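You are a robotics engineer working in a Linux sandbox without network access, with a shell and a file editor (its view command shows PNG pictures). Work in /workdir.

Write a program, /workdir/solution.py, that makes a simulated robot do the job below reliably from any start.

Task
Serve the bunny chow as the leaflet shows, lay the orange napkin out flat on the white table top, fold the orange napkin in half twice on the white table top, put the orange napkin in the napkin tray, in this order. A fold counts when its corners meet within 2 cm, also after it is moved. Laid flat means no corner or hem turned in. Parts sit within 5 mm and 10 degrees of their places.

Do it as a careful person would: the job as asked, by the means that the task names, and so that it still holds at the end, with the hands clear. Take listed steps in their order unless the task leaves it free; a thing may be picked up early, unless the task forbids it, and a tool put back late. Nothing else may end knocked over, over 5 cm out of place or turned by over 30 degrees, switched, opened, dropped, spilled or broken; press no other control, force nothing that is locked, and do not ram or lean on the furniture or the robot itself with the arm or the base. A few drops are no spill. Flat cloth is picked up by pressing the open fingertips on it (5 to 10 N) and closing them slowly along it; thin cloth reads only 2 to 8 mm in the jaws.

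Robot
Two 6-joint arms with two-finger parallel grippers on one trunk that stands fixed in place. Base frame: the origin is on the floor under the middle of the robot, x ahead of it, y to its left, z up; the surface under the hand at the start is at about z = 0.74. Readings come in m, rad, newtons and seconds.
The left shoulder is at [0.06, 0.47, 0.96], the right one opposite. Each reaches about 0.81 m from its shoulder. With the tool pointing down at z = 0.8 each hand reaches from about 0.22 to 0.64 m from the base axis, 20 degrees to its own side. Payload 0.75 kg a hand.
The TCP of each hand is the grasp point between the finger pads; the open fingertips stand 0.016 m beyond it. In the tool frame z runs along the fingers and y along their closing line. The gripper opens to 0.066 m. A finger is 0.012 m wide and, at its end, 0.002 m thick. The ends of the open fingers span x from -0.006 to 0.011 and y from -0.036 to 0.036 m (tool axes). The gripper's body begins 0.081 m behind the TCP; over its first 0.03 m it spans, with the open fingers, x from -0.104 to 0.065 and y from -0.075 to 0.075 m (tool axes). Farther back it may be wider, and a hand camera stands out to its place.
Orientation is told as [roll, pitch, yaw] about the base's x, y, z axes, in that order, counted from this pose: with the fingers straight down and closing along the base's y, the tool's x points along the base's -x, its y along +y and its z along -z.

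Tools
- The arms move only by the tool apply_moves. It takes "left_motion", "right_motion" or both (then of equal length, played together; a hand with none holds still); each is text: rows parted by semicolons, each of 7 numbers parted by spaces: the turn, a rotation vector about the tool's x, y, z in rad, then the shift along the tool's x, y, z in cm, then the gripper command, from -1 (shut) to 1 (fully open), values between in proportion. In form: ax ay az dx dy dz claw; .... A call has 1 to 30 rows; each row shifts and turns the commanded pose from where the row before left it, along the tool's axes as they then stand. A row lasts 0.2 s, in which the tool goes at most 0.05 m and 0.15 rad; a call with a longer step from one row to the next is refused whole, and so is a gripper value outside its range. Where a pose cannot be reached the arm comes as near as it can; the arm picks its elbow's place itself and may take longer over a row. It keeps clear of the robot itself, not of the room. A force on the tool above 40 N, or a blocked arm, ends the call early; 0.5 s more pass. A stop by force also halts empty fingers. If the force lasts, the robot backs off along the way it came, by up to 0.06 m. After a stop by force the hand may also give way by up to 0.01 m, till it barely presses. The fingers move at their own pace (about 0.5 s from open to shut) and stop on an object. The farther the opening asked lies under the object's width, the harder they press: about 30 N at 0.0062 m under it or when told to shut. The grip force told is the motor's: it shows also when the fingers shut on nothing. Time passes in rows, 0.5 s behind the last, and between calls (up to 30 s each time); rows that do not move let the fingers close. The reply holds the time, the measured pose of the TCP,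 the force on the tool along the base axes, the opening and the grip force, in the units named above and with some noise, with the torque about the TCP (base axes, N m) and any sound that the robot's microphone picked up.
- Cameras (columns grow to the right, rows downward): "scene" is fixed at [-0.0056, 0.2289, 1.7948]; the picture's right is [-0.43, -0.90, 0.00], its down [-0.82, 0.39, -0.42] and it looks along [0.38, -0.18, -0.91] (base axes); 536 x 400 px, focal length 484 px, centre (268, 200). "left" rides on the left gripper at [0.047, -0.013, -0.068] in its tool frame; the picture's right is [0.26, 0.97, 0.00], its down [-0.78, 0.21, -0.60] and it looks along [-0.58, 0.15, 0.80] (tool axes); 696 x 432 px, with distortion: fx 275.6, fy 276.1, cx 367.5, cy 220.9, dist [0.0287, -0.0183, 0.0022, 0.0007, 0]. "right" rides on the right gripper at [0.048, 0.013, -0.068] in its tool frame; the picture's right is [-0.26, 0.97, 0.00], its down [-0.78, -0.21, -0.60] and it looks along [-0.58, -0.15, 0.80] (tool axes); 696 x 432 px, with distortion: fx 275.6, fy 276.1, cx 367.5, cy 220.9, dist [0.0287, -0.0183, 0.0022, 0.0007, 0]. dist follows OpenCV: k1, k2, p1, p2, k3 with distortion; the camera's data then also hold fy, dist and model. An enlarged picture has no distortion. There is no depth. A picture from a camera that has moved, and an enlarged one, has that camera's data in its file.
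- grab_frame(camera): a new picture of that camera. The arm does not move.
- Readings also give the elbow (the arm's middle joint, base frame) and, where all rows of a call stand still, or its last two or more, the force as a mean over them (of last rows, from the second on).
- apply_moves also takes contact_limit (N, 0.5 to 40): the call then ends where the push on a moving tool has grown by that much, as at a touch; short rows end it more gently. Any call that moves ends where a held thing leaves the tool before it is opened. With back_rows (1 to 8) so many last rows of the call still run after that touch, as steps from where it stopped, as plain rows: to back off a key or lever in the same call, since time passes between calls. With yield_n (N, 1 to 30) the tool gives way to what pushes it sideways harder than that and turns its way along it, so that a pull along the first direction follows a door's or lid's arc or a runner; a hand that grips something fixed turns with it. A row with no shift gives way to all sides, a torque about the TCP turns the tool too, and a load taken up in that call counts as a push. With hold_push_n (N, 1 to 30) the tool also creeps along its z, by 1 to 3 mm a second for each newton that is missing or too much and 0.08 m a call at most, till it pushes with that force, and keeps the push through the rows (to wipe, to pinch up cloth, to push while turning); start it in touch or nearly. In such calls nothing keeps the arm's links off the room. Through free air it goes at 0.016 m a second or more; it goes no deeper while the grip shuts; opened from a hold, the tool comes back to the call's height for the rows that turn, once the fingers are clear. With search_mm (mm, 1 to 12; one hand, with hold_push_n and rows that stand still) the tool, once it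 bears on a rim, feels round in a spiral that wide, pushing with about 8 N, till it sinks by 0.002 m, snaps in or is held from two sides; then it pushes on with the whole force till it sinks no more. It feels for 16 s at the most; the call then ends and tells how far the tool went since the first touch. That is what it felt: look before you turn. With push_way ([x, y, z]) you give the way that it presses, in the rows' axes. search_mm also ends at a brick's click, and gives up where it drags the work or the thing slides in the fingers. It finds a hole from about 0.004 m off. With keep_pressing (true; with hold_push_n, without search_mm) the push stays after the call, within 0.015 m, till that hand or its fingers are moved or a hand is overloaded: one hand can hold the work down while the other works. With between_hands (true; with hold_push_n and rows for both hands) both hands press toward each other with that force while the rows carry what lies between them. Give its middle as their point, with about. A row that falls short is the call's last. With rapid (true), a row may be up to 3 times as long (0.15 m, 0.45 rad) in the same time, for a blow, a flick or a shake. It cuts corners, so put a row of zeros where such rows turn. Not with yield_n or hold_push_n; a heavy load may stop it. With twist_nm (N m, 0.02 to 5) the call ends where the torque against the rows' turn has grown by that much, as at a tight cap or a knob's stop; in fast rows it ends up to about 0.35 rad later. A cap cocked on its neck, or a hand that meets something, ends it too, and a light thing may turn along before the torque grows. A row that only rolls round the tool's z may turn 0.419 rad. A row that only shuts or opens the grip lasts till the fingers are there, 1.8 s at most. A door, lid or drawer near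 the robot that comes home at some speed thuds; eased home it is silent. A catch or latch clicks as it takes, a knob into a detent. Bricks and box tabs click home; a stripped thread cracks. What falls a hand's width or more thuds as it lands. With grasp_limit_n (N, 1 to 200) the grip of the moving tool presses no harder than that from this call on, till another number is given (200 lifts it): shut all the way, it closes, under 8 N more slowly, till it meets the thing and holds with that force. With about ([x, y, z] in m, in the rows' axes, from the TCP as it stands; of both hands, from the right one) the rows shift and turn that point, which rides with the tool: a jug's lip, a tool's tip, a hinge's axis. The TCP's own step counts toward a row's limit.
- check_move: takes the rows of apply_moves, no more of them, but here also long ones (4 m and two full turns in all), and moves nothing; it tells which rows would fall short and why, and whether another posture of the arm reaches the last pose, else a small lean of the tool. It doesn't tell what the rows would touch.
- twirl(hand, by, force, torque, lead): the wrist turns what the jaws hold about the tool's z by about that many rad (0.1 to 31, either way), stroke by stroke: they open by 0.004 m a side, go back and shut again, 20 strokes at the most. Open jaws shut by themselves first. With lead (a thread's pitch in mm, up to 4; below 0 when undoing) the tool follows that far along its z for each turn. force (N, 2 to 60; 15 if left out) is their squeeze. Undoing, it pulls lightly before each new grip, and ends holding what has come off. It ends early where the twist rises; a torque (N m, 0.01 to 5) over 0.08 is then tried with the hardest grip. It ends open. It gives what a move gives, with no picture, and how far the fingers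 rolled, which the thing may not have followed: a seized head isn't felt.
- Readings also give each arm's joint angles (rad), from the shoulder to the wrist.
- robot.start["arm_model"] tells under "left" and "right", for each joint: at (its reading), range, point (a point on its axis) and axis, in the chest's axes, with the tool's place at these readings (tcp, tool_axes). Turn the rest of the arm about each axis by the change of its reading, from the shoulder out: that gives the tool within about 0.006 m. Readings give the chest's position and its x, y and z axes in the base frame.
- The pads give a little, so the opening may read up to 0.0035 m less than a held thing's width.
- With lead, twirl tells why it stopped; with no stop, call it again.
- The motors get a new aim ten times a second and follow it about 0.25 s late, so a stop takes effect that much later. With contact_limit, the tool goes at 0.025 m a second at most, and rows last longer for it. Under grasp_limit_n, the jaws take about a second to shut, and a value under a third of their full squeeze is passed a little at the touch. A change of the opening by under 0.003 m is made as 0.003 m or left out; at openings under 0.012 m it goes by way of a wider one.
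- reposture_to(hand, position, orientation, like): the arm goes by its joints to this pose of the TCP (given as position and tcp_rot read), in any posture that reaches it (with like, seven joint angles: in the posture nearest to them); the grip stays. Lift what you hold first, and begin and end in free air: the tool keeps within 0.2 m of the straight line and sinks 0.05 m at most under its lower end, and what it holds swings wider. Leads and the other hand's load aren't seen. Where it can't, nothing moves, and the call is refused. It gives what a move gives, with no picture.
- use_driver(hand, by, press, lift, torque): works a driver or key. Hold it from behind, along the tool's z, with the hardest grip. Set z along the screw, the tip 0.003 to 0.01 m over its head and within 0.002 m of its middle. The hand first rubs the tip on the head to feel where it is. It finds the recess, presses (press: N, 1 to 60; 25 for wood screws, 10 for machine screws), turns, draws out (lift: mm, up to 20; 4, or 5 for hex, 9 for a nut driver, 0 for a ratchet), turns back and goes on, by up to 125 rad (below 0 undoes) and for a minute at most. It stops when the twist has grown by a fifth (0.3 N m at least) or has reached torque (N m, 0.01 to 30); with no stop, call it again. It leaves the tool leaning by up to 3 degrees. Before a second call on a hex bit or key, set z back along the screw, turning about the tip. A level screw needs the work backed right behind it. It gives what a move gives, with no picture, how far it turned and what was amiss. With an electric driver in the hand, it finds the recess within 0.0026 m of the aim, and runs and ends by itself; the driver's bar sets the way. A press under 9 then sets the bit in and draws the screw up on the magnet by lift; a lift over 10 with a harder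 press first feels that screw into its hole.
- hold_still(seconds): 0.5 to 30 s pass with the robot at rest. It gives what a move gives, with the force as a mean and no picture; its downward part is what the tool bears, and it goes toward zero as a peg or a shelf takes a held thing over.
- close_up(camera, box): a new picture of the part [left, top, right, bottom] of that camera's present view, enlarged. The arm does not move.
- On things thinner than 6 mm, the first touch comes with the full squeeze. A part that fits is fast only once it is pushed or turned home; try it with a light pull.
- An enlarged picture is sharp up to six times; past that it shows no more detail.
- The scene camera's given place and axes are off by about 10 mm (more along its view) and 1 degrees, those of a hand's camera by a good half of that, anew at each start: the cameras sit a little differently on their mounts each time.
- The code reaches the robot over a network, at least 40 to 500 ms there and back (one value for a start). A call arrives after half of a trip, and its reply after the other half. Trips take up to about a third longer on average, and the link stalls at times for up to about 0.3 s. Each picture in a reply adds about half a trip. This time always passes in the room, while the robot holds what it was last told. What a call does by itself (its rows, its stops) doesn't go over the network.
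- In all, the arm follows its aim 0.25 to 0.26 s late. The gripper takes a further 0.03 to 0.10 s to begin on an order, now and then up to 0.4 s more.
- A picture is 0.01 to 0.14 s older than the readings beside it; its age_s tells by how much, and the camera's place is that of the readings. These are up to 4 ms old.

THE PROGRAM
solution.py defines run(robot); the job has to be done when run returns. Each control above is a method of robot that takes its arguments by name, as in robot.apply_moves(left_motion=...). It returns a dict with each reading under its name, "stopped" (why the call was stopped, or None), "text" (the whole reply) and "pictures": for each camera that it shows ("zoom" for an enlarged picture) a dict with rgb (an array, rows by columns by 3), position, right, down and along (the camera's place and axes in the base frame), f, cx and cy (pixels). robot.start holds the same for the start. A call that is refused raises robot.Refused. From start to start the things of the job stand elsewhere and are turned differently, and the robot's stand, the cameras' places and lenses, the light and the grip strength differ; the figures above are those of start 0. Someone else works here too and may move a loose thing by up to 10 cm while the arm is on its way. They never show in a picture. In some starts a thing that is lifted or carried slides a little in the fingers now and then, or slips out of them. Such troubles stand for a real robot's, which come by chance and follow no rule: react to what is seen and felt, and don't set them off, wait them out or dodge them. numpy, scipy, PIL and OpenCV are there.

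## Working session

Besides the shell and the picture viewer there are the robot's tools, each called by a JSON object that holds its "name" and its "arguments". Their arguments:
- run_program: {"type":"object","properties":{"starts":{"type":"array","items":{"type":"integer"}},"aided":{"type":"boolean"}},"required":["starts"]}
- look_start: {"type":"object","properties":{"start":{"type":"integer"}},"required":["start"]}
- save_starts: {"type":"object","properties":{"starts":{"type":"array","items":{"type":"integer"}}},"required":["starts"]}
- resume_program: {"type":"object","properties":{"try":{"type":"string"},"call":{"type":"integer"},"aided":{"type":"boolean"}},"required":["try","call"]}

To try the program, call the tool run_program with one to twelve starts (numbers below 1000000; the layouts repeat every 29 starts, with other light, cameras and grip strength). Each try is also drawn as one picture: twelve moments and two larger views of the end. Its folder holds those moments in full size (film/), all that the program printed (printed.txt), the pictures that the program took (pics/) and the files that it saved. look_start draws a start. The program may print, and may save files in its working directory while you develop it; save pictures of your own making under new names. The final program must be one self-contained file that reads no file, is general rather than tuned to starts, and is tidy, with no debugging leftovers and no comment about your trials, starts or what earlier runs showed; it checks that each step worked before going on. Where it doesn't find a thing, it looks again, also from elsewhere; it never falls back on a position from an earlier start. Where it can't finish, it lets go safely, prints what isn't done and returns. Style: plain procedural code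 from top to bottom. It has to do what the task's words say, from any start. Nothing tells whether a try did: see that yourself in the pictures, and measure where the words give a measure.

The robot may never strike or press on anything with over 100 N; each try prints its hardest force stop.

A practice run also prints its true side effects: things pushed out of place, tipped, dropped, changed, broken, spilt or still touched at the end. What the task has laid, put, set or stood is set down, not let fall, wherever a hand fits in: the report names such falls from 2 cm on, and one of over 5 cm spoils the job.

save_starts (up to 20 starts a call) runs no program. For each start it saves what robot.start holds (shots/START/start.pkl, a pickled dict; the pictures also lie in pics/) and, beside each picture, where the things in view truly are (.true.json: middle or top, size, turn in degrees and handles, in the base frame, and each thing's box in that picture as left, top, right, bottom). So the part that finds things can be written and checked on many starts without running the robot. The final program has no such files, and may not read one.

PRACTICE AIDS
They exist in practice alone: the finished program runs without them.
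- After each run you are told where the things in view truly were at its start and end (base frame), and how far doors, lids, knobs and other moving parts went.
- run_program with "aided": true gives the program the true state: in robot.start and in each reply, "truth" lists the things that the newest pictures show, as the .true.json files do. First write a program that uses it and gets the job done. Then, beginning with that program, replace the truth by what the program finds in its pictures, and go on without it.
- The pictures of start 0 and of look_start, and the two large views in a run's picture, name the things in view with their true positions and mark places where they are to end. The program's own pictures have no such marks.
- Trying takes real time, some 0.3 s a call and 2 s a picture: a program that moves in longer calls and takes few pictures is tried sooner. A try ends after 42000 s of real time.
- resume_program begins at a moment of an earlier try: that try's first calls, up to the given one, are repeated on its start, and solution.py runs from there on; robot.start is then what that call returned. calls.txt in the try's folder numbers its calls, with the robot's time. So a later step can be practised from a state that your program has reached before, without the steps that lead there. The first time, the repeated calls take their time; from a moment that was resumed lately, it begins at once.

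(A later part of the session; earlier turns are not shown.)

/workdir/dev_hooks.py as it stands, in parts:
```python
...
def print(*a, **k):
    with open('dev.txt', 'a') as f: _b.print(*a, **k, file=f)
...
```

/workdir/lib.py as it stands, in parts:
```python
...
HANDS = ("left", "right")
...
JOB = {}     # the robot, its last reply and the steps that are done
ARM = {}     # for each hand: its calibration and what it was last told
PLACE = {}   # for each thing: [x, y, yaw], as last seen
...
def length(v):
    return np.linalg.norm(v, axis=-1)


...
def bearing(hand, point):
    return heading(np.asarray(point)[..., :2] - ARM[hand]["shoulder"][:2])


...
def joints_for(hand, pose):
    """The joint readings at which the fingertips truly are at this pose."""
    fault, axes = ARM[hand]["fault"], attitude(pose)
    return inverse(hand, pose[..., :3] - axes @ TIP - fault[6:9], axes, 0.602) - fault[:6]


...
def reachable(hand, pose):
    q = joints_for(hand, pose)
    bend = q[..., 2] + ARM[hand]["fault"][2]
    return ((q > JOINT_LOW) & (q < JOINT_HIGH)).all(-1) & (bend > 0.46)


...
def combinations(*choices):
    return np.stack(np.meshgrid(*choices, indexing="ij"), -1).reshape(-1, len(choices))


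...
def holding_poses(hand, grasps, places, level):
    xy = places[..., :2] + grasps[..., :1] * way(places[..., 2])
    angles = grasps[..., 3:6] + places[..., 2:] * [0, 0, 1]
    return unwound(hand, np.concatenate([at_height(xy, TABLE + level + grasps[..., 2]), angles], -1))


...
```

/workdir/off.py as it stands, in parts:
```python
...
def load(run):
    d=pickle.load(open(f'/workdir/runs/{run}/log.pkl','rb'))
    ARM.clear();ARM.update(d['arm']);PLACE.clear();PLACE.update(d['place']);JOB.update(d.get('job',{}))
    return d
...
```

```bash
cd /workdir; cat dev_hooks.py ex.py; cat t61.py off.py mg.py
```

```text
# ---- development hooks
import pickle as _pk, time as _time, copy as _copy, os as _os
np.set_printoptions(precision=4, suppress=True, linewidth=170)
_LOG = []
_DEV = dict(calls=0, n=0, truth={})
_mv = make_view
def make_view(hand, picture):
    v = _mv(hand, picture)
    _LOG.append(dict(hand=hand, picture=picture, reply={k: x for k, x in JOB['reply'].items() if k != 'pictures'}, arm=_copy.deepcopy(ARM), place=_copy.deepcopy(PLACE), level=dict(LEVEL), tag=JOB.get('tag'), truth=_copy.deepcopy(_DEV['truth']), call=_DEV['calls']))
    v['n'] = len(_LOG) - 1
    return v
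class _Proxy:
    def __init__(s, r):
        s.r = r; s.start = r.start; s.Refused = r.Refused; s.note(r.start)
    def note(s, reply):
        for t in reply.get('truth', []): _DEV['truth'][t['name']] = t
    def __getattr__(s, k):
        f = getattr(s.r, k)
        def g(**a):
            r = f(**a); _DEV['calls'] += 1; s.note(r)
            if k == 'apply_moves' and (r['stopped'] or any(' hand' in q for q in r)): print('   [%d] stop:' % _DEV['calls'], (r['stopped'] or '')[11:70], [(q[:5], r[q][7:80]) for q in r if ' hand out' in q])
            return r
        return g
_begin = begin
def begin(robot):
    _begin(_Proxy(robot))
def truth(name):
    for k, t in _DEV['truth'].items():
        if name in k and 'centre' in t: return t
def checkpoint(tag):
    print('checkpoint', tag, 'call', _DEV['calls'], 'time', JOB['reply']['time'])
    _pk.dump(dict(arm=ARM, place=PLACE, level=LEVEL, dev=_DEV, job={k: v for k, v in JOB.items() if k != 'robot'}), open('ck_%s.pkl' % tag, 'wb'))
def restore(robot, run, tag):
    d = _pk.load(open('/workdir/runs/%s/ck_%s.pkl' % (run, tag), 'rb'))
    ARM.update(d['arm']); [a.setdefault('trail', TRAIL.copy()) for a in ARM.values()]; PLACE.update(d['place']); LEVEL.update(d.get('level', {})); JOB.update(d['job']); _DEV.update(d['dev']); JOB['robot'] = _Proxy(robot)
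def dump():
    _pk.dump(dict(log=_LOG, jl=_JL, arm=ARM, place=PLACE, start=JOB['robot'].start, job={k: v for k, v in JOB.items() if k not in ('robot', 'reply')}), open('log.pkl', 'wb'))
def st(tag='', hands=HANDS):
    r = JOB['reply']
    print(tag, 't', r['time'], *['%s %s F%s gap %.4f g%.0f' % (h[0], where(h).round(4), r[h + '_wrist_force'], gap(h), r[h + '_grasp_force']) for h in hands])
def snap(name, cam='scene', at=None, rad=0.3):
    r = JOB['robot']
    if cam == 'scene' and at is not None:
        if 'scene' not in _DEV: _DEV['scene'] = {k: v for k, v in r.grab_frame(camera='scene')['pictures']['scene'].items() if k != 'rgb'}
        p = _DEV['scene']; l = (np.asarray(at) - p['position']) @ camera_axes(p); u, v = l[:2] / l[2] * p['f'] + [p['cx'], p['cy']]; s = rad * p['f'] / l[2]
        p = r.close_up(camera='scene', box=[int(max(0, u - s * 1.34)), int(max(0, v - s)), int(min(536, u + s * 1.34)), int(min(400, v + s))])['pictures']['zoom']
    elif cam == 'scene': p = r.grab_frame(camera=cam)['pictures'][cam]
    else: p = r.grab_frame(camera=cam)['pictures'][cam]; make_view(cam, p)
    _DEV['n'] += 1
    cv2.imwrite('x%02d_%s.png' % (_DEV['n'], name), p['rgb'][..., ::-1])
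def nap(tag=''):
    n = truth('orange napkin'); C = np.array(n['own_corners'])
    print(tag, 'nap', n['own_corners'], n['lies_open'], n['top_z'], np.round([np.linalg.norm(C[a] - C[(a + 1) % 4]) for a in range(4)], 3), {k: v for k, v in n.items() if k not in ('own_corners', 'lies_open', 'top_z', 'box', 'name', 'corners', 'centre')}); return C
def topmap(name, views, c, rad=.22, marks=()):
    pts = at_height(grid(np.asarray(c[:2]) - rad, np.asarray(c[:2]) + rad, rad / 320), TABLE)
    im = np.dstack([from_above(views, [np.where(v['free'], v['rgb'][..., k] / v['white'][k] * 200, np.nan).astype(np.float32) for v in views], pts) for k in (2, 1, 0)])
    im = np.ascontiguousarray(np.clip(np.nan_to_num(im), 0, 255).astype(np.uint8)[::-1, ::-1])
    px = lambda p: (int((c[1] + rad - p[1]) * 320 / rad), int((c[0] + rad - p[0]) * 320 / rad))
    for x in np.arange(0, .9, .1):
        for y in np.arange(-.7, .8, .1): cv2.drawMarker(im, px((x, y)), (255, 0, 0), 0, 7)
    cv2.putText(im, '%.2f %.2f' % tuple(c[:2]), (500, 630), 0, .6, (255, 0, 0), 2)
    t = truth('orange napkin')
    for i, p in enumerate(t['own_corners'] if t else []): cv2.circle(im, px(p), 3, (0, 255, 0), -1); cv2.putText(im, str(i), px(p), 0, .6, (0, 160, 0), 2)
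    for p in marks: cv2.circle(im, px(p), 5, (255, 0, 255), 1)
    _DEV['n'] += 1; cv2.imwrite('x%02d_%s.png' % (_DEV['n'], name), im)
_NM={'loaf':'curry','plug':'plug','spoon':'spoon','chutney':'chutney','carrot':'carrot','raita':'raita'}
def seat_truth(n):
    b,t=truth('board'),truth(_NM[n]);B=np.r_[b['centre'][:2],np.radians(b['yaw'])]
    print('   TRUE',n,((own_frame(B,np.array(t['centre']))-SEATS[n][:2])*1e3).round(1),'yaw',round(np.degrees(wrap(np.radians(t['yaw'])-B[2],PERIOD.get(n,1e-9)))),'tilt',t['tilt'],t['foot_top_z'])
_JL = []
_play0 = play
def play(paths, **o):
    q0 = {h: (inverse(h, *ARM[h]['aim']), read_joints(h)) for h in paths}
    cm = {h: joints_for(h, np.asarray(p)[:, :6]) + ARM[h]['lead'] for h, p in paths.items()}
    r = _play0(paths, **o)
    for h in paths: _JL.append(dict(hand=h, c0=q0[h][0], q0=q0[h][1], cmd=cm[h], q=read_joints(h), ok=r, o=o, call=_DEV['calls'], tag=JOB.get('tag'), F=JOB['reply'][h + '_wrist_force'], gap=gap(h)))
    return r
import builtins as _b
def say(*a): _b.print(*a); print(*a)
def print(*a, **k):
    with open('dev.txt', 'a') as f: _b.print(*a, **k, file=f)
def aim_truth(view, name, hold):
    t = truth(_NM[name]); tip, tool = view['tool']; mid = tip + tool @ (hold[0] + hold[1] @ [0, 0, SIZE[name][3] / 2])
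    base = truth('curry') if name == 'plug' else truth('board'); est = PLACE['loaf' if name == 'plug' else 'board']
    if t and base: print('   EST-TRUE held', ((mid - t['centre']) * 1e3).round(1), 'base', ((est[:2] - base['centre'][:2]) * 1e3).round(1), 'yaw %.0f' % np.degrees(where(view['hand'])[5]))
def sidemap(view, points, ahead, hem):
    im = np.dstack([from_above([view], [np.where(view['free'], view['rgb'][..., k] / view['white'][k] * 200, np.nan).astype(np.float32)], points) for k in (2, 1, 0)])
    im = cv2.resize(np.clip(np.nan_to_num(im), 0, 255).astype(np.uint8), None, fx=3, fy=3)
    for a in ahead: cv2.drawMarker(im, (int((hem + .025) * 3000), int((a + .095) * 3000)), (255, 0, 0), 0, 15, 2)
    _DEV['n'] += 1; cv2.imwrite('x%02d_side.png' % _DEV['n'], im[::-1])
def resume(robot, base, tag):
    restore(robot, base + '_' + _os.getcwd().split('_')[-1], tag); _DEV['n'] = 0
def nap(tag=''):
    n = truth('orange napkin'); C = np.array(n['own_corners'])
    print(tag, ' '.join('%d,%d,%d' % (c[0] * 1e3, c[1] * 1e3, round(c[2] * 1e3 - 740)) for c in C), 'open', n['lies_open'], 'top', round(n['top_z'] * 1e3 - 740), 'd01,12,23,30,02,13', [int(round(1000*np.linalg.norm(C[a] - C[b]))) for a,b in ((0,1),(1,2),(2,3),(3,0),(0,2),(1,3))]); return C
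def top(name='top'):
    vs=see_napkin();nap(name);Q=spread_corners(vs);topmap(name,vs,cloth_box()[:2],marks=Q[:,:2]);print('   Q',Q[:,3].round(2),(length(Q[:,:2]-np.roll(Q[:,:2],1,0))*1e3).round(),'area %.3f'%(cv2.contourArea((JOB['cloth']*1e3).astype(np.float32))/298**2));return vs,Q
def RUN(): return int(_os.getcwd().split('/')[-1][:3])
def rel(tag=''):
    n=truth('orange napkin');C=np.array(n['own_corners']);D=length(C[:,None]-C[None])
    u=unit(C[:,:2].mean(0)-np.array(n['centre'][:2]));a=heading(u)+np.pi/4;R=(C-C[3]);R[:,:2]=np.c_[R[:,:2]@way(a),R[:,:2]@way(a+np.pi/2)]
    print(tag,'max %d'%round(D.max()*1e3),'rel',' '.join('%d,%d,%d'%tuple(np.round(r*1e3)) for r in R[:3]),'c3',(C[3]*1e3-[0,0,740]).round(),'open',n['lies_open'],'top',round(n['top_z']*1e3-740))
def meet(tag,fw=None):
    """each lifted corner less the corner that it is to meet: ahead, to the left, up"""
    n=truth('orange napkin');C=np.array(n['own_corners'])
    if fw is not None:
        o=np.argsort(C[:,:2]@fw);lf=np.array([-fw[1],fw[0]]);P=[(i,[j for j in o[2:] if (i-j)%2][0] if length(C[o[0]]-C[o[1]])<.1 else min(o[2:],key=lambda j:abs((C[j]-C[i])[:2]@lf))) for i in sorted(o[:2],key=lambda i:-C[i,1] if length(C[o[0]]-C[o[1]])>.1 else C[i,2])]
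        _DEV['meet']=(fw,lf,P);nap(tag);return
    fw,lf,P=_DEV['meet']
    print(tag,' '.join('%d>%d: %d,%d,%d'%(i,j,round((C[i]-C[j])[:2]@fw*1e3),round((C[i]-C[j])[:2]@lf*1e3),round((C[i]-C[j])[2]*1e3)) for i,j in P),'open',n['lies_open'],'top',round(n['top_z']*1e3-740))
def stack(tag, d=None):
    """corners less the lowest one: along d, to the left, up"""
    n=truth('orange napkin');C=np.array(n['own_corners'])
    if d is not None:
        a=C[:,:2]@d;o=np.argsort(-a);lf=np.array([-d[1],d[0]])
        if min(length(C[i]-C[j]) for i in range(4) for j in range(i))>.15:
            o=sorted(o[:2],key=lambda i:-C[i,:2]@lf);P=[(min((j for j in range(4) if j not in o),key=lambda j:abs((C[j]-C[i])[:2]@lf)),i) for i in o]
        else:
            tb=max(o[:2],key=lambda i:i in _DEV['tops']);lb=o[0]+o[1]-tb;ta=[i for i in _DEV['tops'] if i!=tb][0];la=6-tb-lb-ta;P=[(lb,tb),(la,tb),(ta,tb)]
        if len(P)==2: _DEV['tops']=[p[0] for p in P]
        _DEV['stack']=(d,lf,P)
    d,lf,P=_DEV['stack'];D=length(C[:,None]-C[None])
    print(tag,' '.join('%d>%d: %d,%d,%d'%(i,j,round((C[i]-C[j])[:2]@d*1e3),round((C[i]-C[j])[:2]@lf*1e3),round((C[i]-C[j])[2]*1e3)) for i,j in P),'| z',round(C[P[0][1],2]*1e3-740),'top',round(n['top_z']*1e3-740),'max %d'%round(D.max()*1e3) if len(P)==3 else '')
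def side(tag,target,yaw,hand='left',r=0.05,dist=.075):
    travel(hand,unwound(hand,np.r_[target[:2]-dist*way(yaw),.80,0,-.65,yaw]),OPENING)
    v=look(hand);u=project(v,np.array([target]))[0];s=r*276/length(v['eye']-target)
    p=JOB['robot'].close_up(camera=hand,box=[int(max(0,u[0]-s*1.6)),int(max(0,u[1]-s)),int(min(696,u[0]+s*1.6)),int(min(432,u[1]+s))])['pictures']['zoom']
    _DEV['n']+=1;cv2.imwrite('x%02d_%s.png'%(_DEV['n'],tag),p['rgb'][...,::-1])
def lax():
    _lil=globals()['lies_in_layers']
    def lies(layers):
        global spread_corners
        sc=spread_corners;got=[]
        def keep(v): got.append(sc(v));return got[-1]
        spread_corners=keep
        try: r=_lil(layers)
        finally: spread_corners=sc
        if r is None: print('   CHECK',layers,'BAD')
        return got[-1] if got else None
    globals()['lies_in_layers']=lies
def zoom(tag,hand='right',r=.035):
    v=look(hand);t=where(hand)[:3]+[0,0,.006];u=project(v,np.array([t]))[0];s=r*276/length(v['eye']-t)
    p=JOB['robot'].close_up(camera=hand,box=[int(max(0,u[0]-s*1.3)),int(max(0,u[1]-s)),int(min(696,u[0]+s*1.3)),int(min(432,u[1]+s))])['pictures']['zoom']
    _DEV['n']+=1;cv2.imwrite('x%02d_%s.png'%(_DEV['n'],tag),p['rgb'][...,::-1])
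def ends(tag):
    n=truth('orange napkin');C=np.array(n['own_corners']);d,lf,P=_DEV['stack'];o=[P[0][1],P[0][0],P[2][0],P[1][0]] if len(P)==3 else [P[0][1],P[0][0],P[1][1],P[1][0]]
    if tag=='start': _DEV['C0']=C;return
    D=(C-_DEV['C0'])*1e3
    print('  ',tag,' '.join('%d: %d,%d'%(i,round(-D[i,:2]@d),round(-D[i,:2]@lf)) for i in o),'top',round(n['top_z']*1e3-740))
import glob,re,sys
for r in sorted(sum((glob.glob('runs/%s_start*'%k) for k in sys.argv[2:]),[])):
    try: L=open(r+'/dev.txt').read().split('\n')
    except: continue
    k=None
    for i,l in enumerate(L):
        if l.startswith('FOLD'): k=l[5]
        if l.startswith('F2') or l.startswith('   beside'): k=None
        if l.startswith('   hang') and k==sys.argv[1]:
            f=lambda l:re.sub(r'\d>\d: ','',l.strip())
            nx=[m for m in L[i:i+12] if m.startswith(('L2','L4'))]
            xs=re.findall(r'(\d{3}),-?\d+,\d+',nx[0]) if nx else ''
            print(r[5:].replace('start',''),f(l),'||',f(L[i+1])[:75],'||',f(L[i+2]),xs)
# offline helpers
import pickle, copy, cv2, numpy as np
from lib import *
import lib
from mont import mont
np.set_printoptions(precision=4, suppress=True, linewidth=170)
def load(run):
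    d=pickle.load(open(f'/workdir/runs/{run}/log.pkl','rb'))
    ARM.clear();ARM.update(d['arm']);PLACE.clear();PLACE.update(d['place']);JOB.update(d.get('job',{}))
    return d
def view_of(e):
    JOB['reply']=e['reply'];v=make_view(e['hand'],e['picture']);v['truth']=e.get('truth');v['tag']=e.get('tag');return v
def draw(view,pts,col=(0,255,0),im=None,s=1):
    im=cv2.resize(view['rgb'][...,::-1],None,fx=s,fy=s,interpolation=cv2.INTER_CUBIC) if im is None else im
    for p in project(view,pts):
        if np.abs(p).max()<3000: cv2.circle(im,(int((p[0]+.5)*s*16-8),int((p[1]+.5)*s*16-8)),10,col,-1,cv2.LINE_AA,4)
    return im
def crop(im,view,pts,s,m=15):
    p=project(view,pts);a=np.maximum(p.min(0)-m,0)*s;b=(p.max(0)+m)*s
    return im[int(a[1]):int(b[1]),int(a[0]):int(b[0])]
# mg.py RUN H glob [index] [crop]: one picture for each start
import sys,glob,cv2,numpy as np
H=int(sys.argv[2]);ims=[]
for r in sorted(glob.glob('runs/%s_start*'%sys.argv[1]),key=lambda r:int(r.split('start')[1])):
    fs=sorted(glob.glob(r+'/'+sys.argv[3]+'.png'))
    if len(sys.argv)>4 and sys.argv[4]!='all': fs=eval('fs[%s]'%sys.argv[4])
    for f in fs:
        i=cv2.imread(f)
        if len(sys.argv)>5: a,b,c,d=map(int,sys.argv[5].split(','));i=i[b:d,a:c]
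        i=cv2.resize(i,(int(H*i.shape[1]/i.shape[0]),H),interpolation=cv2.INTER_AREA);cv2.putText(i,r.split('start')[1]+':'+f.split('/')[-1][1:-4],(2,14),0,.5,(0,160,0),2);ims.append(i)
L=[[]]
for i in ims:
    if sum(k.shape[1] for k in L[-1])+i.shape[1]>2000: L.append([])
    L[-1].append(i)
L=[np.hstack(l) for l in L];W=max(r.shape[1] for r in L)
cv2.imwrite('v/a.png',np.vstack([np.pad(r,((0,0),(0,W-r.shape[1]),(0,0))) for r in L]))
```

```bash
cd /workdir; python3 t61.py 2 178 177 176 175 174 173 | cut -c1-260; head -60 runs/178_start69/dev.txt | cut -c1-200
```

```text
173_53 hang -21,3,-10 -32,2,-8 -32,-1,-2 | z 15 top 163 max 33 || low [4, 4] [0.0022, 0.0054] -12,-8,0 -9,-1,0 -9,1,0 | z 1 top 26 max 14 || off -12,-8,0 -8,-1,0 -7,0,0 | z 1 top 23 max 14 
174_54 hang -21,-6,-3 -28,-6,-2 -34,-16,5 | z 19 top 166 max 38 || low [7, 3] [0.0019, 0.005] -15,10,2 -13,18,3 -8,16,13 | z 4 top 22 max 23 || off -14,9,3 -13,17,3 -8,13,13 | z 3 top 17 max 22 ['487', '490', '478', '483']
174_57 hang -2,7,-6 -9,5,-5 -9,-1,-1 | z 12 top 168 max 12 || low [7, 4] [0.0025, 0.0031] -10,-3,-1 -12,2,0 -13,-6,1 | z 2 top 21 max 15 || off -10,-2,-1 -12,2,0 -12,-4,2 | z 2 top 16 max 13 ['479', '477', '467', '479']
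174_58 hang -8,2,-4 -16,-5,-1 -19,-1,2 | z 41 top 183 max 19 || low [6, 9] [0.0031, 0.0042] -17,-5,0 -15,1,0 -16,3,1 | z 1 top 21 max 17 || off -17,-4,0 -15,2,0 -15,5,1 | z 1 top 16 max 17 ['486', '488', '471', '486']
174_60 hang -9,6,-6 -10,-6,-4 -30,6,9 | z 24 top 167 max 32 || low [5, 8] [0.0017, 0.0028] -8,-2,0 -2,11,0 0,11,3 | z 1 top 22 max 16 || off -8,-3,0 -5,13,0 -4,14,2 | z 1 top 28 max 17 ['475', '475', '468', '474']
174_62 hang -3,1,-6 -4,3,-3 -6,1,-1 | z 20 top 165 max 7 || low [3, 4] [0.0036, 0.0053] -10,-2,0 -7,1,1 -7,-1,4 | z 1 top 16 max 10 || off -11,-2,0 -8,2,0 -8,0,4 | z 1 top 13 max 11 ['479', '482', '471', '479']
174_63 hang -4,6,-1 -11,0,0 -13,-9,6 | z 19 top 165 max 19 || low [3, 6] [0.0024, 0.0051] -7,0,0 -5,0,2 -3,-7,11 | z 1 top 17 max 13 || off -7,0,0 -5,0,2 -3,-7,11 | z 1 top 15 max 13 ['476', '478', '471', '473']
174_65 hang -10,4,-4 -21,-2,-3 -19,-9,3 | z 17 top 162 max 22 || low [3, 3] [0.0026, 0.0048] -9,-2,0 7,-7,18 -3,-10,7 | z 2 top 20 max 25 || off -10,-1,0 7,-6,17 -3,-8,8 | z 2 top 20 max 25 ['474', '492', '482', '484']
178_54 hang -3,-1,-3 -8,-2,-3 -13,0,5 | z 41 top 173 max 14 || low [3, 6] [0.0017, 0.0034] -7,-3,0 -9,-1,2 -9,-5,8 | z 1 top 23 max 13 || off -8,-2,0 -9,-3,3 -10,-7,8 | z 1 top 15 max 14 ['466', '465', '457', '466']
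178_55 hang -4,0,1 -16,-1,2 -20,5,5 | z 30 top 173 max 21 || low [3, 4] [0.0024, 0.0031] -5,-3,0 -3,-2,2 -4,0,6 | z 1 top 27 max 7 || off -5,-3,0 -2,-2,2 -4,-1,6 | z 1 top 16 max 7 ['464', '467', '462', '466']
178_56 hang -22,-9,-3 -23,-5,-6 -28,-13,0 | z 20 top 166 max 31 || low [4, 6] [0.0019, 0.0033] -12,-9,4 -11,-1,6 -10,-7,9 | z 2 top 18 max 15 || off -12,-9,3 -10,-3,6 -8,-9,8 | z 4 top 14 max 15 ['484', '485', '474', '481']
178_61 hang 25,-54,-21 -6,-58,-21 -56,0,-3 | z 22 top 165 max 99 || low [4, 4] [0.0039, 0.0019] -10,-49,-1 -39,-56,5 -33,-2,10 | z 1 top 39 max || off -7,-49,-1 -36,-54,6 -33,-2,8 | z 1 top 37 max 65 ['469', '440', '436', '469']
178_61 hang -2,-5,-6 -29,-7,-4 -27,-5,1 | z 21 top 168 max 30 || low [3, 4] [0.0039, 0.0041] -8,-6,-3 -8,-8,5 -6,-5,6 | z 4 top 17 max 12 || off -8,-6,-3 -9,-8,4 -6,-5,5 | z 4 top 14 max 13 ['474', '471', '465', '473']
178_64 hang -15,-3,-2 -33,14,-2 -31,14,10 | z 24 top 167 max 36 || low [4, 5] [0.0018, 0.0024] -13,-13,0 -26,8,1 -19,7,1 | z 1 top 23 max 27 || off -14,-15,0 -28,2,1 -23,3,1 | z 1 top 29 max 28 ['468', '457', '441', '463']
178_66 hang -13,4,-14 -19,6,-10 -19,7,-6 | z 28 top 164 max 22 || low [3, 6] [0.0039, 0.0028] -40,3,-2 -38,3,-1 -39,1,-2 | z 10 top 17 max 40 || off -40,4,-2 -39,4,-1 -40,1,-2 | z 9 top 18 max 40 ['472', '432', '472', '471']
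178_67 hang -5,2,-3 -30,13,2 -30,7,3 | z 19 top 167 max 33 || low [8, 4] [0.0024, 0.0024] -17,-4,0 -17,13,0 -18,11,1 | z 1 top 21 max 21 || off -18,-5,0 -18,11,0 -17,11,1 | z 1 top 25 max 21 ['463', '461', '444', '462']
178_68 hang -5,-4,-5 -13,-2,-4 -20,-6,2 | z 19 top 163 max 21 || low [3, 3] [0.0025, 0.0059] -17,-13,-3 -16,-7,-2 -8,-13,10 | z 4 top 21 max || off -16,-12,-3 -15,-6,-2 -8,-11,10 | z 4 top 19 max 20 ['483', '484', '468', '476']
178_70 hang -31,3,-6 -32,-7,-10 -44,-1,1 | z 32 top 170 max 44 || low [4, 6] [0.0022, 0.0025] -20,-3,0 -22,-2,0 -21,-1,1 | z 1 top 21 max 22 || off -23,-2,0 -26,0,0 -25,1,1 | z 1 top 27 max 26 ['468', '465', '442', '467']
   grip spoon right [-0.04  0.    0.    0.    0.2   3.14  0.01] 0.0108 16.7 [ 0.4  0.9 -0.4]
   grip spoon right [-0.04  0.    0.    0.   -0.    3.14  0.01] 0.0108 16.8 [-0.7 -0.4 -0.2]
   grip spoon right [-0.04  0.    0.    0.   -0.    3.14  0.01] 0.0108 16.7 [ 0.6  1.3 -1.9]
   grip carrot right [ 0.    0.    0.02  0.   -0.    1.83  0.04] 0.0421 18.3 [ 0.7 -0.4 -1.5]
   grip spoon right [ 0.    0.    0.    0.   -0.    0.    0.01] 0.0097 17.5 [ 0.5 -0.2 -1.3]
   grip spoon right [ 0.    0.    0.    0.   -0.    0.    0.01] 0.0097 17.6 [-1.3 -0.  -2. ]
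   grip spoon right [ 0.    0.    0.    0.   -0.    3.14  0.01] 0.01 17.2 [-0.6 -0.2 -2.3]
   grip spoon right [ 0.    0.    0.    0.   -0.    3.14  0.01] 0.01 16.5 [0.6 0.1 0.7]
   grip spoon right [ 0.    0.    0.    0.   -0.    3.14  0.01] 0.01 17.5 [-1.   0.6 -1.6]
   grip spoon right [ 0.    0.    0.    0.   -0.    3.14  0.01] 0.01 16.7 [-0.9 -0.1 -2.2]
   grip spoon right [ 0.    0.    0.    0.   -0.    3.14  0.01] 0.01 17.0 [-0.6 -1.8  1. ]
Not done: loaf, plug, chutney, carrot, raita, spoon, napkin laid flat, first fold, second fold, napkin in the tray, board back in its place
END [] 407.8
```

```bash
cd /workdir; ls runs/178_start69 runs/178_start69/film | head -60; ls runs/178_start59 | head -80; grep -E "^LAY|pair|span|stroke" runs/178_start59/dev.txt | cut -c1-210 | head -70
```

```text
runs/178_start69:
calls.txt
dev.txt
film
film.png
log.pkl
pics
printed.txt
solution.py

runs/178_start69/film:
00_0s.png
01_24s.png
02_53s.png
03_79s.png
04_106s.png
05_125s.png
06_156s.png
07_185s.png
08_238s.png
09_282s.png
10_351s.png
11_408s.png
calls.txt
ck_room.pkl
ck_served.pkl
dev.txt
film
film.png
log.pkl
pics
printed.txt
solution.py
x01_lay.png
x02_lay.png
x03_lay.png
x04_lay.png
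x05_lay.png
x06_lay.png
x07_lay.png
x08_lay.png
x09_lay.png
x10_lay.png
x11_lay.png
x12_lay.png
x13_lay.png
x14_lay.png
x15_lay.png
x16_lay.png
x17_lay.png
x18_lay.png
x19_lay.png
x20_lay.png
x21_lay.png
x22_lay.png
x23_lay.png
x24_lay.png
x25_lay.png
x26_lay.png
x27_lay.png
x28_lay.png
x29_lay.png
x30_lay.png
x31_lay.png
x32_lay.png
x33_lay.png
x34_lay.png
x35_lay.png
x36_lay.png
x37_lay.png
x38_lay.png
x39_lay.png
x40_lay.png
x41_lay.png
x42_lay.png
x43_lay.png
x44_lay.png
x45_lay.png
x46_lay.png
x47_lay.png
x48_lay.png
x49_lay.png
x50_lay.png
x51_lay.png
x52_lay.png
x53_lay.png
x54_lay.png
x55_lay.png
x56_lay.png
x57_lay.png
x58_lay.png
x59_lay.png
x60_lay.png
x61_lay.png
x62_lay.png
x63_lay.png
x64_lay.png
x65_lay.png
x66_lay.png
x67_lay.png
x68_lay.png
x69_lay.png
x70_lay.png
LAY share 0.368 slack 195 [0.92 0.   0.93 0.  ] 447,202,0 418,111,20 496,51,1 566,292,1 open 0.38 top 54 d01,12,23,30,02,13 [98, 100, 251, 149, 159, 235]
   pair 1 {'left': array([0.561, 0.295, 4.24 , 0.956]), 'right': array([0.491, 0.053, 1.44 , 0.912])}
   span 0.27919275987626246 [0.0019, 0.002]
LAY share 0.352 slack 259 [0.   0.34 0.4  0.37] 226,-124,1 391,-160,1 566,-115,4 351,-40,5 open 0.35 top 36 d01,12,23,30,02,13 [169, 181, 228, 151, 340, 127]
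   pair 1 {'left': array([ 0.367, -0.013,  4.64 ,  0.442]), 'right': array([ 0.563, -0.117,  2.64 ,  0.363])}
   span 0.2570060471853534 [0.0018, 0.002]
LAY share 0.808 slack 80 [0.65 0.69 0.9  0.47] 370,192,1 317,-90,1 576,-119,3 533,154,1 open 0.82 top 23 d01,12,23,30,02,13 [287, 261, 276, 167, 373, 326]
LAY share 0.854 slack 69 [0.51 0.8  0.9  0.57] 350,176,1 300,-113,1 584,-123,1 524,150,1 open 0.87 top 19 d01,12,23,30,02,13 [293, 284, 280, 176, 380, 345]
LAY share 0.840 slack 45 [0.43 0.95 0.9  0.45] 322,175,1 300,-110,1 578,-115,1 542,162,1 open 0.85 top 16 d01,12,23,30,02,13 [286, 278, 279, 220, 387, 364]
LAY share 0.882 slack 29 [0.33 0.96 0.93 0.64] 314,186,1 294,-105,1 579,-119,1 544,164,1 open 0.9 top 15 d01,12,23,30,02,13 [292, 285, 285, 231, 404, 367]
LAY share 0.887 slack 29 [0.53 0.96 0.93 0.49] 311,184,1 292,-107,1 581,-116,1 543,173,1 open 0.89 top 15 d01,12,23,30,02,13 [292, 289, 291, 232, 404, 376]
LAY share 0.888 slack 27 [0.6  0.98 0.96 0.73] 310,188,1 290,-105,1 576,-118,1 544,171,1 open 0.9 top 15 d01,12,23,30,02,13 [294, 286, 291, 235, 405, 375]
   pair -1 {'left': array([0.304, 0.188, 5.52 , 0.975]), 'right': array([ 0.286, -0.102,  0.64 ,  0.956])}
   span 0.26366602533725336 [0.0018, 0.002]
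LAY share 0.834 slack 71 [0.42 0.41 0.55 0.8 ] 298,169,3 266,-111,0 526,-132,1 495,139,1 open 0.86 top 20 d01,12,23,30,02,13 [282, 261, 273, 199, 378, 339]
LAY share 0.808 slack 54 [0.42 0.49 0.65 0.76] 277,174,1 263,-100,1 526,-145,1 492,127,1 open 0.84 top 20 d01,12,23,30,02,13 [274, 267, 274, 220, 405, 322]
LAY share 0.888 slack 39 [0.   0.67 0.78 0.81] 282,166,1 252,-114,1 531,-133,1 506,136,1 open 0.92 top 23 d01,12,23,30,02,13 [282, 280, 270, 226, 389, 356]
LAY share 0.830 slack 38 [0.   0.57 0.78 0.79] 281,164,1 266,-112,1 535,-116,1 511,145,1 open 0.86 top 21 d01,12,23,30,02,13 [276, 269, 262, 231, 378, 355]
   pair -1 {'left': array([0.275, 0.163, 5.6  , 0.571]), 'right': array([ 0.263, -0.127,  0.8  ,  0.782])}
   span 0.2569086848531327 [0.0018, 0.0018]
LAY share 0.812 slack 48 [0.   0.47 0.77 0.79] 270,163,1 267,-100,1 523,-109,1 480,156,1 open 0.84 top 20 d01,12,23,30,02,13 [263, 256, 268, 210, 371, 333]
LAY share 0.857 slack 32 [0.   0.73 0.75 0.79] 252,164,1 268,-107,1 539,-85,1 491,176,1 open 0.89 top 15 d01,12,23,30,02,13 [271, 272, 265, 239, 380, 360]
LAY share 0.857 slack 28 [0.   0.73 0.78 0.75] 254,172,1 278,-100,1 547,-75,1 496,184,1 open 0.88 top 15 d01,12,23,30,02,13 [273, 270, 264, 242, 383, 358]
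LAY share 0.874 slack 28 [0.   0.63 0.79 0.77] 252,177,1 289,-93,1 558,-60,1 499,196,1 open 0.9 top 15 d01,12,23,30,02,13 [273, 271, 263, 248, 387, 357]
LAY share 0.867 slack 33 [0.   0.66 0.82 0.72] 257,187,1 299,-81,1 565,-44,1 500,210,1 open 0.89 top 14 d01,12,23,30,02,13 [271, 269, 262, 244, 385, 354]
   pair -1 {'left': array([0.246, 0.186, 5.68 , 0.658]), 'right': array([ 0.3  , -0.094,  0.96 ,  0.823])}
   span 0.2496985761286924 [0.002, 0.0018]
LAY share 0.836 slack 53 [0.   0.71 0.63 0.8 ] 270,170,1 274,-93,1 524,-123,1 504,143,1 open 0.86 top 16 d01,12,23,30,02,13 [263, 252, 267, 236, 388, 330]
LAY share 0.888 slack 29 [0.   0.75 0.75 0.75] 263,167,3 275,-105,1 546,-103,1 515,161,1 open 0.9 top 13 d01,12,23,30,02,13 [272, 271, 266, 252, 391, 358]
LAY share 0.878 slack 30 [0.   0.78 0.69 0.82] 271,175,2 285,-98,1 553,-92,1 519,172,1 open 0.9 top 12 d01,12,23,30,02,13 [273, 268, 266, 248, 388, 357]
LAY share 0.879 slack 31 [0.   0.75 0.72 0.84] 279,184,2 298,-89,1 566,-80,1 527,183,1 open 0.9 top 13 d01,12,23,30,02,13 [274, 268, 266, 248, 390, 356]
LAY share 0.885 slack 29 [0.   0.74 0.66 0.77] 282,189,2 307,-82,1 576,-66,1 532,197,1 open 0.91 top 13 d01,12,23,30,02,13 [272, 269, 267, 250, 389, 358]
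LAY share 0.872 slack 32 [0.   0.79 0.65 0.77] 288,202,2 321,-68,1 588,-44,1 535,215,1 open 0.9 top 13 d01,12,23,30,02,13 [272, 268, 264, 247, 388, 355]
   pair -1 {'left': array([0.28 , 0.199, 5.76 , 0.787]), 'right': array([ 0.318, -0.079,  0.72 ,  0.65 ])}
   span 0.25740687265343953 [0.0023, 0.0019]
LAY share 0.855 slack 52 [0.   0.69 0.74 0.76] 268,176,1 286,-87,1 522,-119,1 506,144,1 open 0.88 top 17 d01,12,23,30,02,13 [264, 238, 263, 240, 389, 319]
LAY share 0.858 slack 52 [0.   0.78 0.73 0.81] 272,178,1 299,-88,0 539,-98,1 518,165,1 open 0.88 top 13 d01,12,23,30,02,13 [267, 240, 264, 246, 384, 335]
LAY share 0.856 slack 56 [0.3  0.64 0.8  0.79] 292,201,1 326,-63,0 563,-72,1 536,187,1 open 0.88 top 15 d01,12,23,30,02,13 [266, 237, 260, 244, 385, 326]
LAY share 0.860 slack 55 [0.   0.72 0.49 0.82] 301,217,1 340,-47,0 580,-46,1 545,213,1 open 0.89 top 13 d01,12,23,30,02,13 [267, 240, 261, 244, 383, 331]
LAY share 0.861 slack 42 [0.   0.72 0.67 0.75] 312,189,1 299,-77,0 546,-112,1 543,153,1 open 0.89 top 16 d01,12,23,30,02,13 [266, 249, 265, 234, 381, 335]
   pair -1 {'left': array([0.304, 0.19 , 5.44 , 0.718]), 'right': array([ 0.292, -0.104,  0.96 ,  0.674])}
   span 0.2710396489795842 [0.0019, 0.0019]
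LAY share 0.805 slack 64 [0.   0.52 0.36 0.77] 277,182,1 278,-94,0 493,-140,1 499,122,1 open 0.83 top 19 d01,12,23,30,02,13 [276, 220, 262, 230, 388, 309]
LAY share 0.865 slack 39 [0.   0.69 0.89 0.8 ] 263,174,1 281,-98,0 519,-121,1 513,145,1 open 0.88 top 15 d01,12,23,30,02,13 [273, 239, 266, 252, 391, 336]
LAY share 0.845 slack 53 [0.   0.66 0.78 0.8 ] 280,186,1 320,-85,1 539,-101,1 527,161,1 open 0.86 top 15 d01,12,23,30,02,13 [274, 220, 262, 248, 387, 322]
LAY share 0.841 slack 51 [0.   0.7  0.83 0.76] 298,194,1 349,-80,3 562,-85,1 545,179,1 open 0.86 top 14 d01,12,23,30,02,13 [279, 213, 265, 247, 384, 325]
   pair -1 {'left': array([0.291, 0.194, 5.6  , 0.697]), 'right': array([ 0.319, -0.092,  0.88 ,  0.827])}
   span 0.276040712647747 [0.0023, 0.0027]
LAY share 0.787 slack 61 [0.   0.49 0.45 0.8 ] 278,176,1 289,-106,4 491,-143,1 503,121,1 open 0.81 top 21 d01,12,23,30,02,13 [282, 205, 264, 232, 384, 312]
LAY share 0.833 slack 41 [0.31 0.59 0.85 0.72] 270,165,1 298,-113,1 523,-126,1 516,141,1 open 0.86 top 18 d01,12,23,30,02,13 [279, 225, 267, 247, 386, 335]
LAY share 0.812 slack 51 [0.   0.71 0.83 0.74] 272,168,1 324,-106,3 538,-108,1 525,155,1 open 0.84 top 15 d01,12,23,30,02,13 [279, 214, 263, 253, 383, 329]
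   pair -1 {'left': array([0.268, 0.167, 5.92 , 0.707]), 'right': array([ 0.294, -0.115,  0.88 ,  0.832])}
   span 0.2675648033657613 [0.0022, 0.0039]
LAY share 0.791 slack 56 [0.   0.71 0.58 0.77] 317,176,1 273,-108,3 479,-154,1 506,111,1 open 0.81 top 20 d01,12,23,30,02,13 [287, 211, 266, 200, 368, 320]
LAY share 0.806 slack 61 [0.33 0.84 0.9  0.78] 321,171,1 292,-111,2 511,-134,1 524,129,1 open 0.83 top 15 d01,12,23,30,02,13 [283, 220, 263, 207, 359, 334]
LAY share 0.822 slack 56 [0.   0.82 0.79 0.74] 321,179,1 294,-104,1 520,-151,1 522,119,1 open 0.85 top 15 d01,12,23,30,02,13 [284, 231, 270, 210, 385, 319]
   pair -1 {'left': array([0.29 , 0.183, 5.36 , 0.824]), 'right': array([ 0.262, -0.107,  0.56 ,  0.787])}
   span 0.2676093733045047 [0.0019, 0.0033]
LAY share 0.767 slack 73 [0.   0.48 0.85 0.75] 330,174,1 278,-110,1 504,-130,1 484,138,1 open 0.79 top 22 d01,12,23,30,02,13 [289, 227, 269, 158, 350, 322]
LAY share 0.809 slack 58 [0.   0.56 0.82 0.76] 325,172,1 291,-109,1 518,-110,1 502,156,1 open 0.82 top 20 d01,12,23,30,02,13 [283, 227, 266, 178, 342, 339]
LAY share 0.792 slack 54 [0.   0.52 0.86 0.77] 326,187,1 336,-95,1 547,-78,1 522,178,1 open 0.81 top 14 d01,12,23,30,02,13 [282, 212, 257, 196, 345, 330]
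   pair -1 {'left': array([0.29 , 0.191, 5.52 , 0.524]), 'right': array([ 0.308, -0.101,  0.96 ,  0.861])}
   span 0.26772183123748633 [0.0016, 0.0024]
LAY share 0.744 slack 69 [0.   0.64 0.86 0.66] 320,169,1 267,-114,11 487,-128,1 483,134,1 open 0.76 top 23 d01,12,23,30,02,13 [288, 221, 262, 167, 341, 329]
   pair -1 {'left': array([0.288, 0.18 , 5.36 , 0.635]), 'right': array([ 0.242, -0.114,  0.64 ,  0.865])}
   span 0.27629782460082086 [0.0033, 0.0034]
LAY share 0.697 slack 100 [0.63 0.78 0.74 0.63] 299,176,2 270,-107,8 459,-103,1 450,184,6 open 0.72 top 17 d01,12,23,30,02,13 [285, 189, 287, 151, 322, 342]
   pair 1 {'left': array([0.459, 0.201, 4.16 , 0.627]), 'right': array([ 0.469, -0.107,  2.16 ,  0.631])}
   span 0.2762065703534504 [0.0011, 0.0021]
LAY share 0.753 slack 81 [0.   0.85 0.87 0.31] 355,175,1 352,-112,1 532,-123,4 539,164,2 open 0.77 top 23 d01,12,23,30,02,13 [287, 180, 287, 184, 347, 333]
```

```bash
cd /workdir; python3 - <<'E'
import cv2,numpy as np,glob
fs=['runs/178_start59/x%02d_lay.png'%i for i in (1,2,3,8,12,17,23,28,40,44,50,70)]
ims=[cv2.resize(cv2.imread(f),(480,480),interpolation=cv2.INTER_AREA) for f in fs]
for i,f in zip(ims,fs): cv2.putText(i,f[-11:-8],(4,20),0,.7,(0,160,0),2)
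cv2.imwrite('v/a.png',np.vstack([np.hstack(ims[k:k+4]) for k in (0,4,8)]))
E
```

```text
(no output)
```

View /workdir/v/a.png

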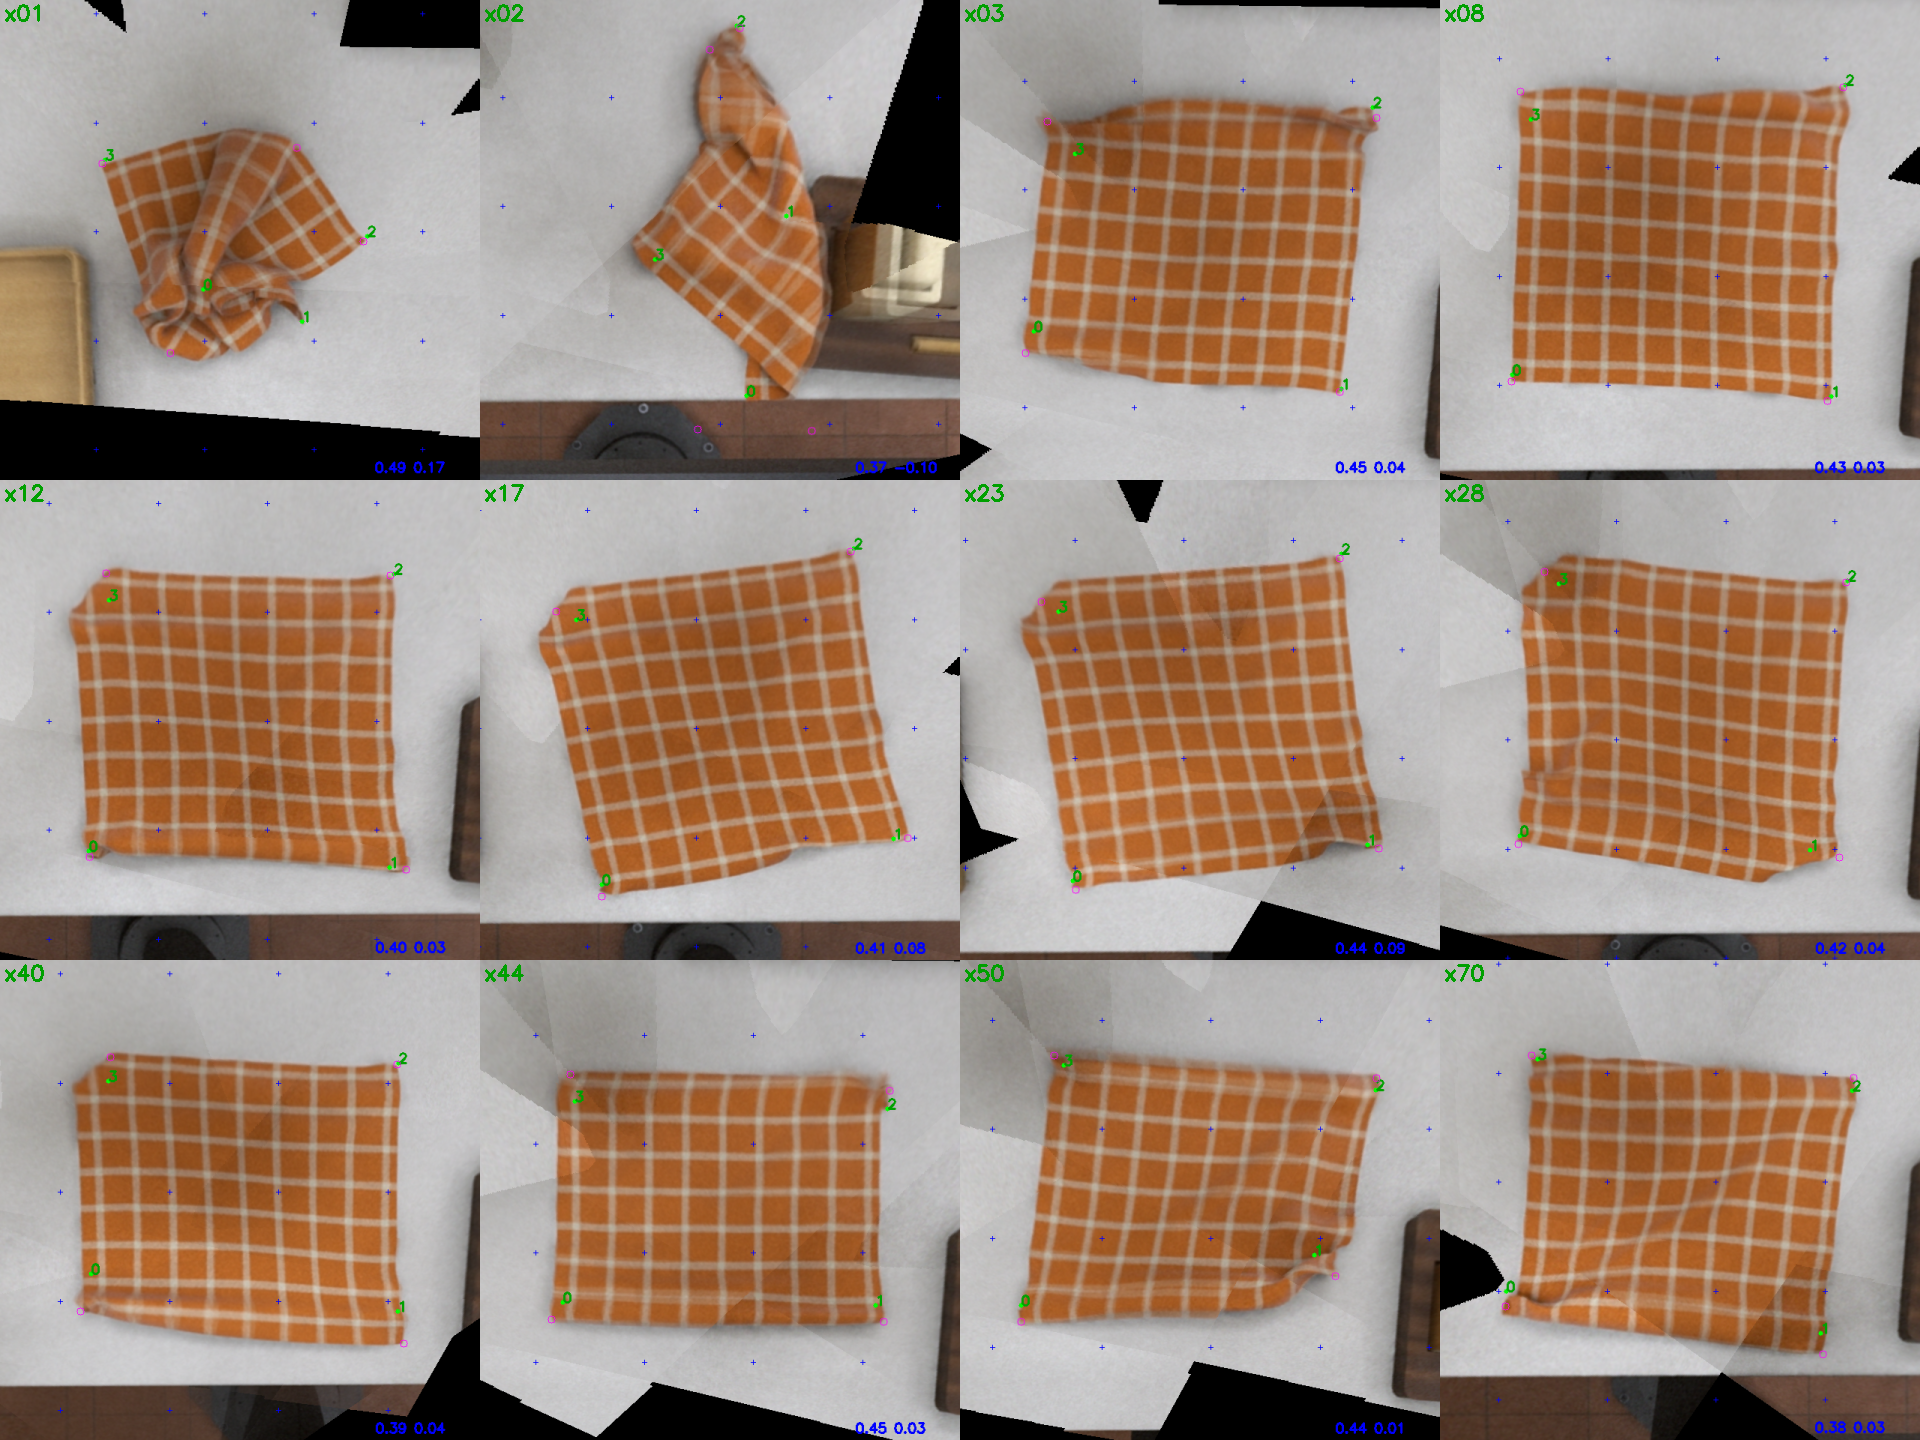

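```bash
cd /workdir; sed -n 1,110p src/p2_sight.py | grep -nE "SIZE|SEATS|PERIOD|BODIES|loaf" | head -30; cat > t62.py <<'E'
from off import *
d=load('178_start69')
print(PLACE)
e=d['log'][12];PLACE.clear();PLACE.update(e['place']);print(PLACE)
JOB['done']=[]
for P in ([.585,-.171,.21],[.608,-.102,.21]):
  for h in HANDS:
    print(h,P,length(np.array(P[:2])-ARM[h]['shoulder'][:2]),np.degrees(bearing(h,np.array(P))))
    for roll in (0,.07,.14,.2,.3):
        g=combinations([0],[0],[.04],[-roll,roll],np.arange(-.8,.81,.1),[-np.pi/2,np.pi/2],[.058])
        p=holding_poses(h,g,np.array(P),0.)
        q=joints_for(h,p);print('  ',roll,reachable(h,p).sum(),q[:,2].max().round(2),g[q[:,2].argmax()].round(2))
E
python3 t62.py; cat runs/178_start69/printed.txt | head -20
```

```text
{'board': array([ 0.3278, -0.1747,  4.752 ]), 'tray': array([ 0.3543,  0.3438, -0.028 ]), 'leaflet': array([ 0.659 , -0.1345, -0.012 ]), 'loaf': array([ 0.608 , -0.1076,  0.1798]), 'plug': array([ 0.606, -0.354,  0.9  ]), 'chutney': array([ 0.46 , -0.332,  0.   ]), 'carrot': array([0.316, 0.012, 0.   ]), 'raita': array([ 0.418, -0.486,  0.   ]), 'spoon': array([ 0.487 , -0.136 , 10.8248]), 'heap': array([0.4452, 0.1582, 0.    ])}
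{'board': array([ 0.3268, -0.1601,  4.7691]), 'tray': array([ 0.3527,  0.3342, -0.0543])}
left [0.585, -0.171, 0.21] 0.8285425879217073 -50.67166871915115
   0 0 0.41 [ 0.    0.    0.04  0.   -0.8  -1.57  0.06]
   0.07 0 0.41 [ 0.    0.    0.04 -0.07 -0.8  -1.57  0.06]
   0.14 0 0.41 [ 0.    0.    0.04 -0.14 -0.8  -1.57  0.06]
   0.2 0 0.41 [ 0.    0.    0.04 -0.2  -0.8  -1.57  0.06]
   0.3 0 0.41 [ 0.    0.    0.04 -0.3  -0.8  -1.57  0.06]
right [0.585, -0.171, 0.21] 0.6043102018003668 29.666089506800358
   0 26 0.78 [ 0.    0.    0.04  0.    0.8  -1.57  0.06]
   0.07 18 0.94 [ 0.    0.    0.04  0.07  0.8  -1.57  0.06]
   0.14 22 1.06 [ 0.    0.    0.04  0.14  0.8  -1.57  0.06]
   0.2 24 1.15 [ 0.    0.    0.04  0.2   0.8  -1.57  0.06]
   0.3 27 1.29 [ 0.    0.    0.04  0.3   0.8  -1.57  0.06]
left [0.608, -0.102, 0.21] 0.7921383843748515 -46.21735209986002
   0 0 0.41 [ 0.    0.    0.04  0.   -0.8  -1.57  0.06]
   0.07 0 0.41 [ 0.    0.    0.04 -0.07 -0.8  -1.57  0.06]
   0.14 0 0.41 [ 0.    0.    0.04 -0.14 -0.8  -1.57  0.06]
   0.2 0 0.41 [ 0.    0.    0.04 -0.2  -0.8  -1.57  0.06]
   0.3 0 0.41 [ 0.    0.    0.04 -0.3  -0.8  -1.57  0.06]
right [0.608, -0.102, 0.21] 0.6602357306295987 33.88502405736708
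   0 0 0.42 [ 0.    0.    0.04  0.   -0.8  -1.57  0.06]
   0.07 0 0.42 [ 0.    0.    0.04 -0.07 -0.8  -1.57  0.06]
   0.14 0 0.6 [ 0.    0.    0.04  0.14  0.8  -1.57  0.06]
   0.2 6 0.77 [ 0.    0.    0.04  0.2   0.8  -1.57  0.06]
   0.3 14 0.97 [ 0.    0.    0.04  0.3   0.8  -1.57  0.06]
```

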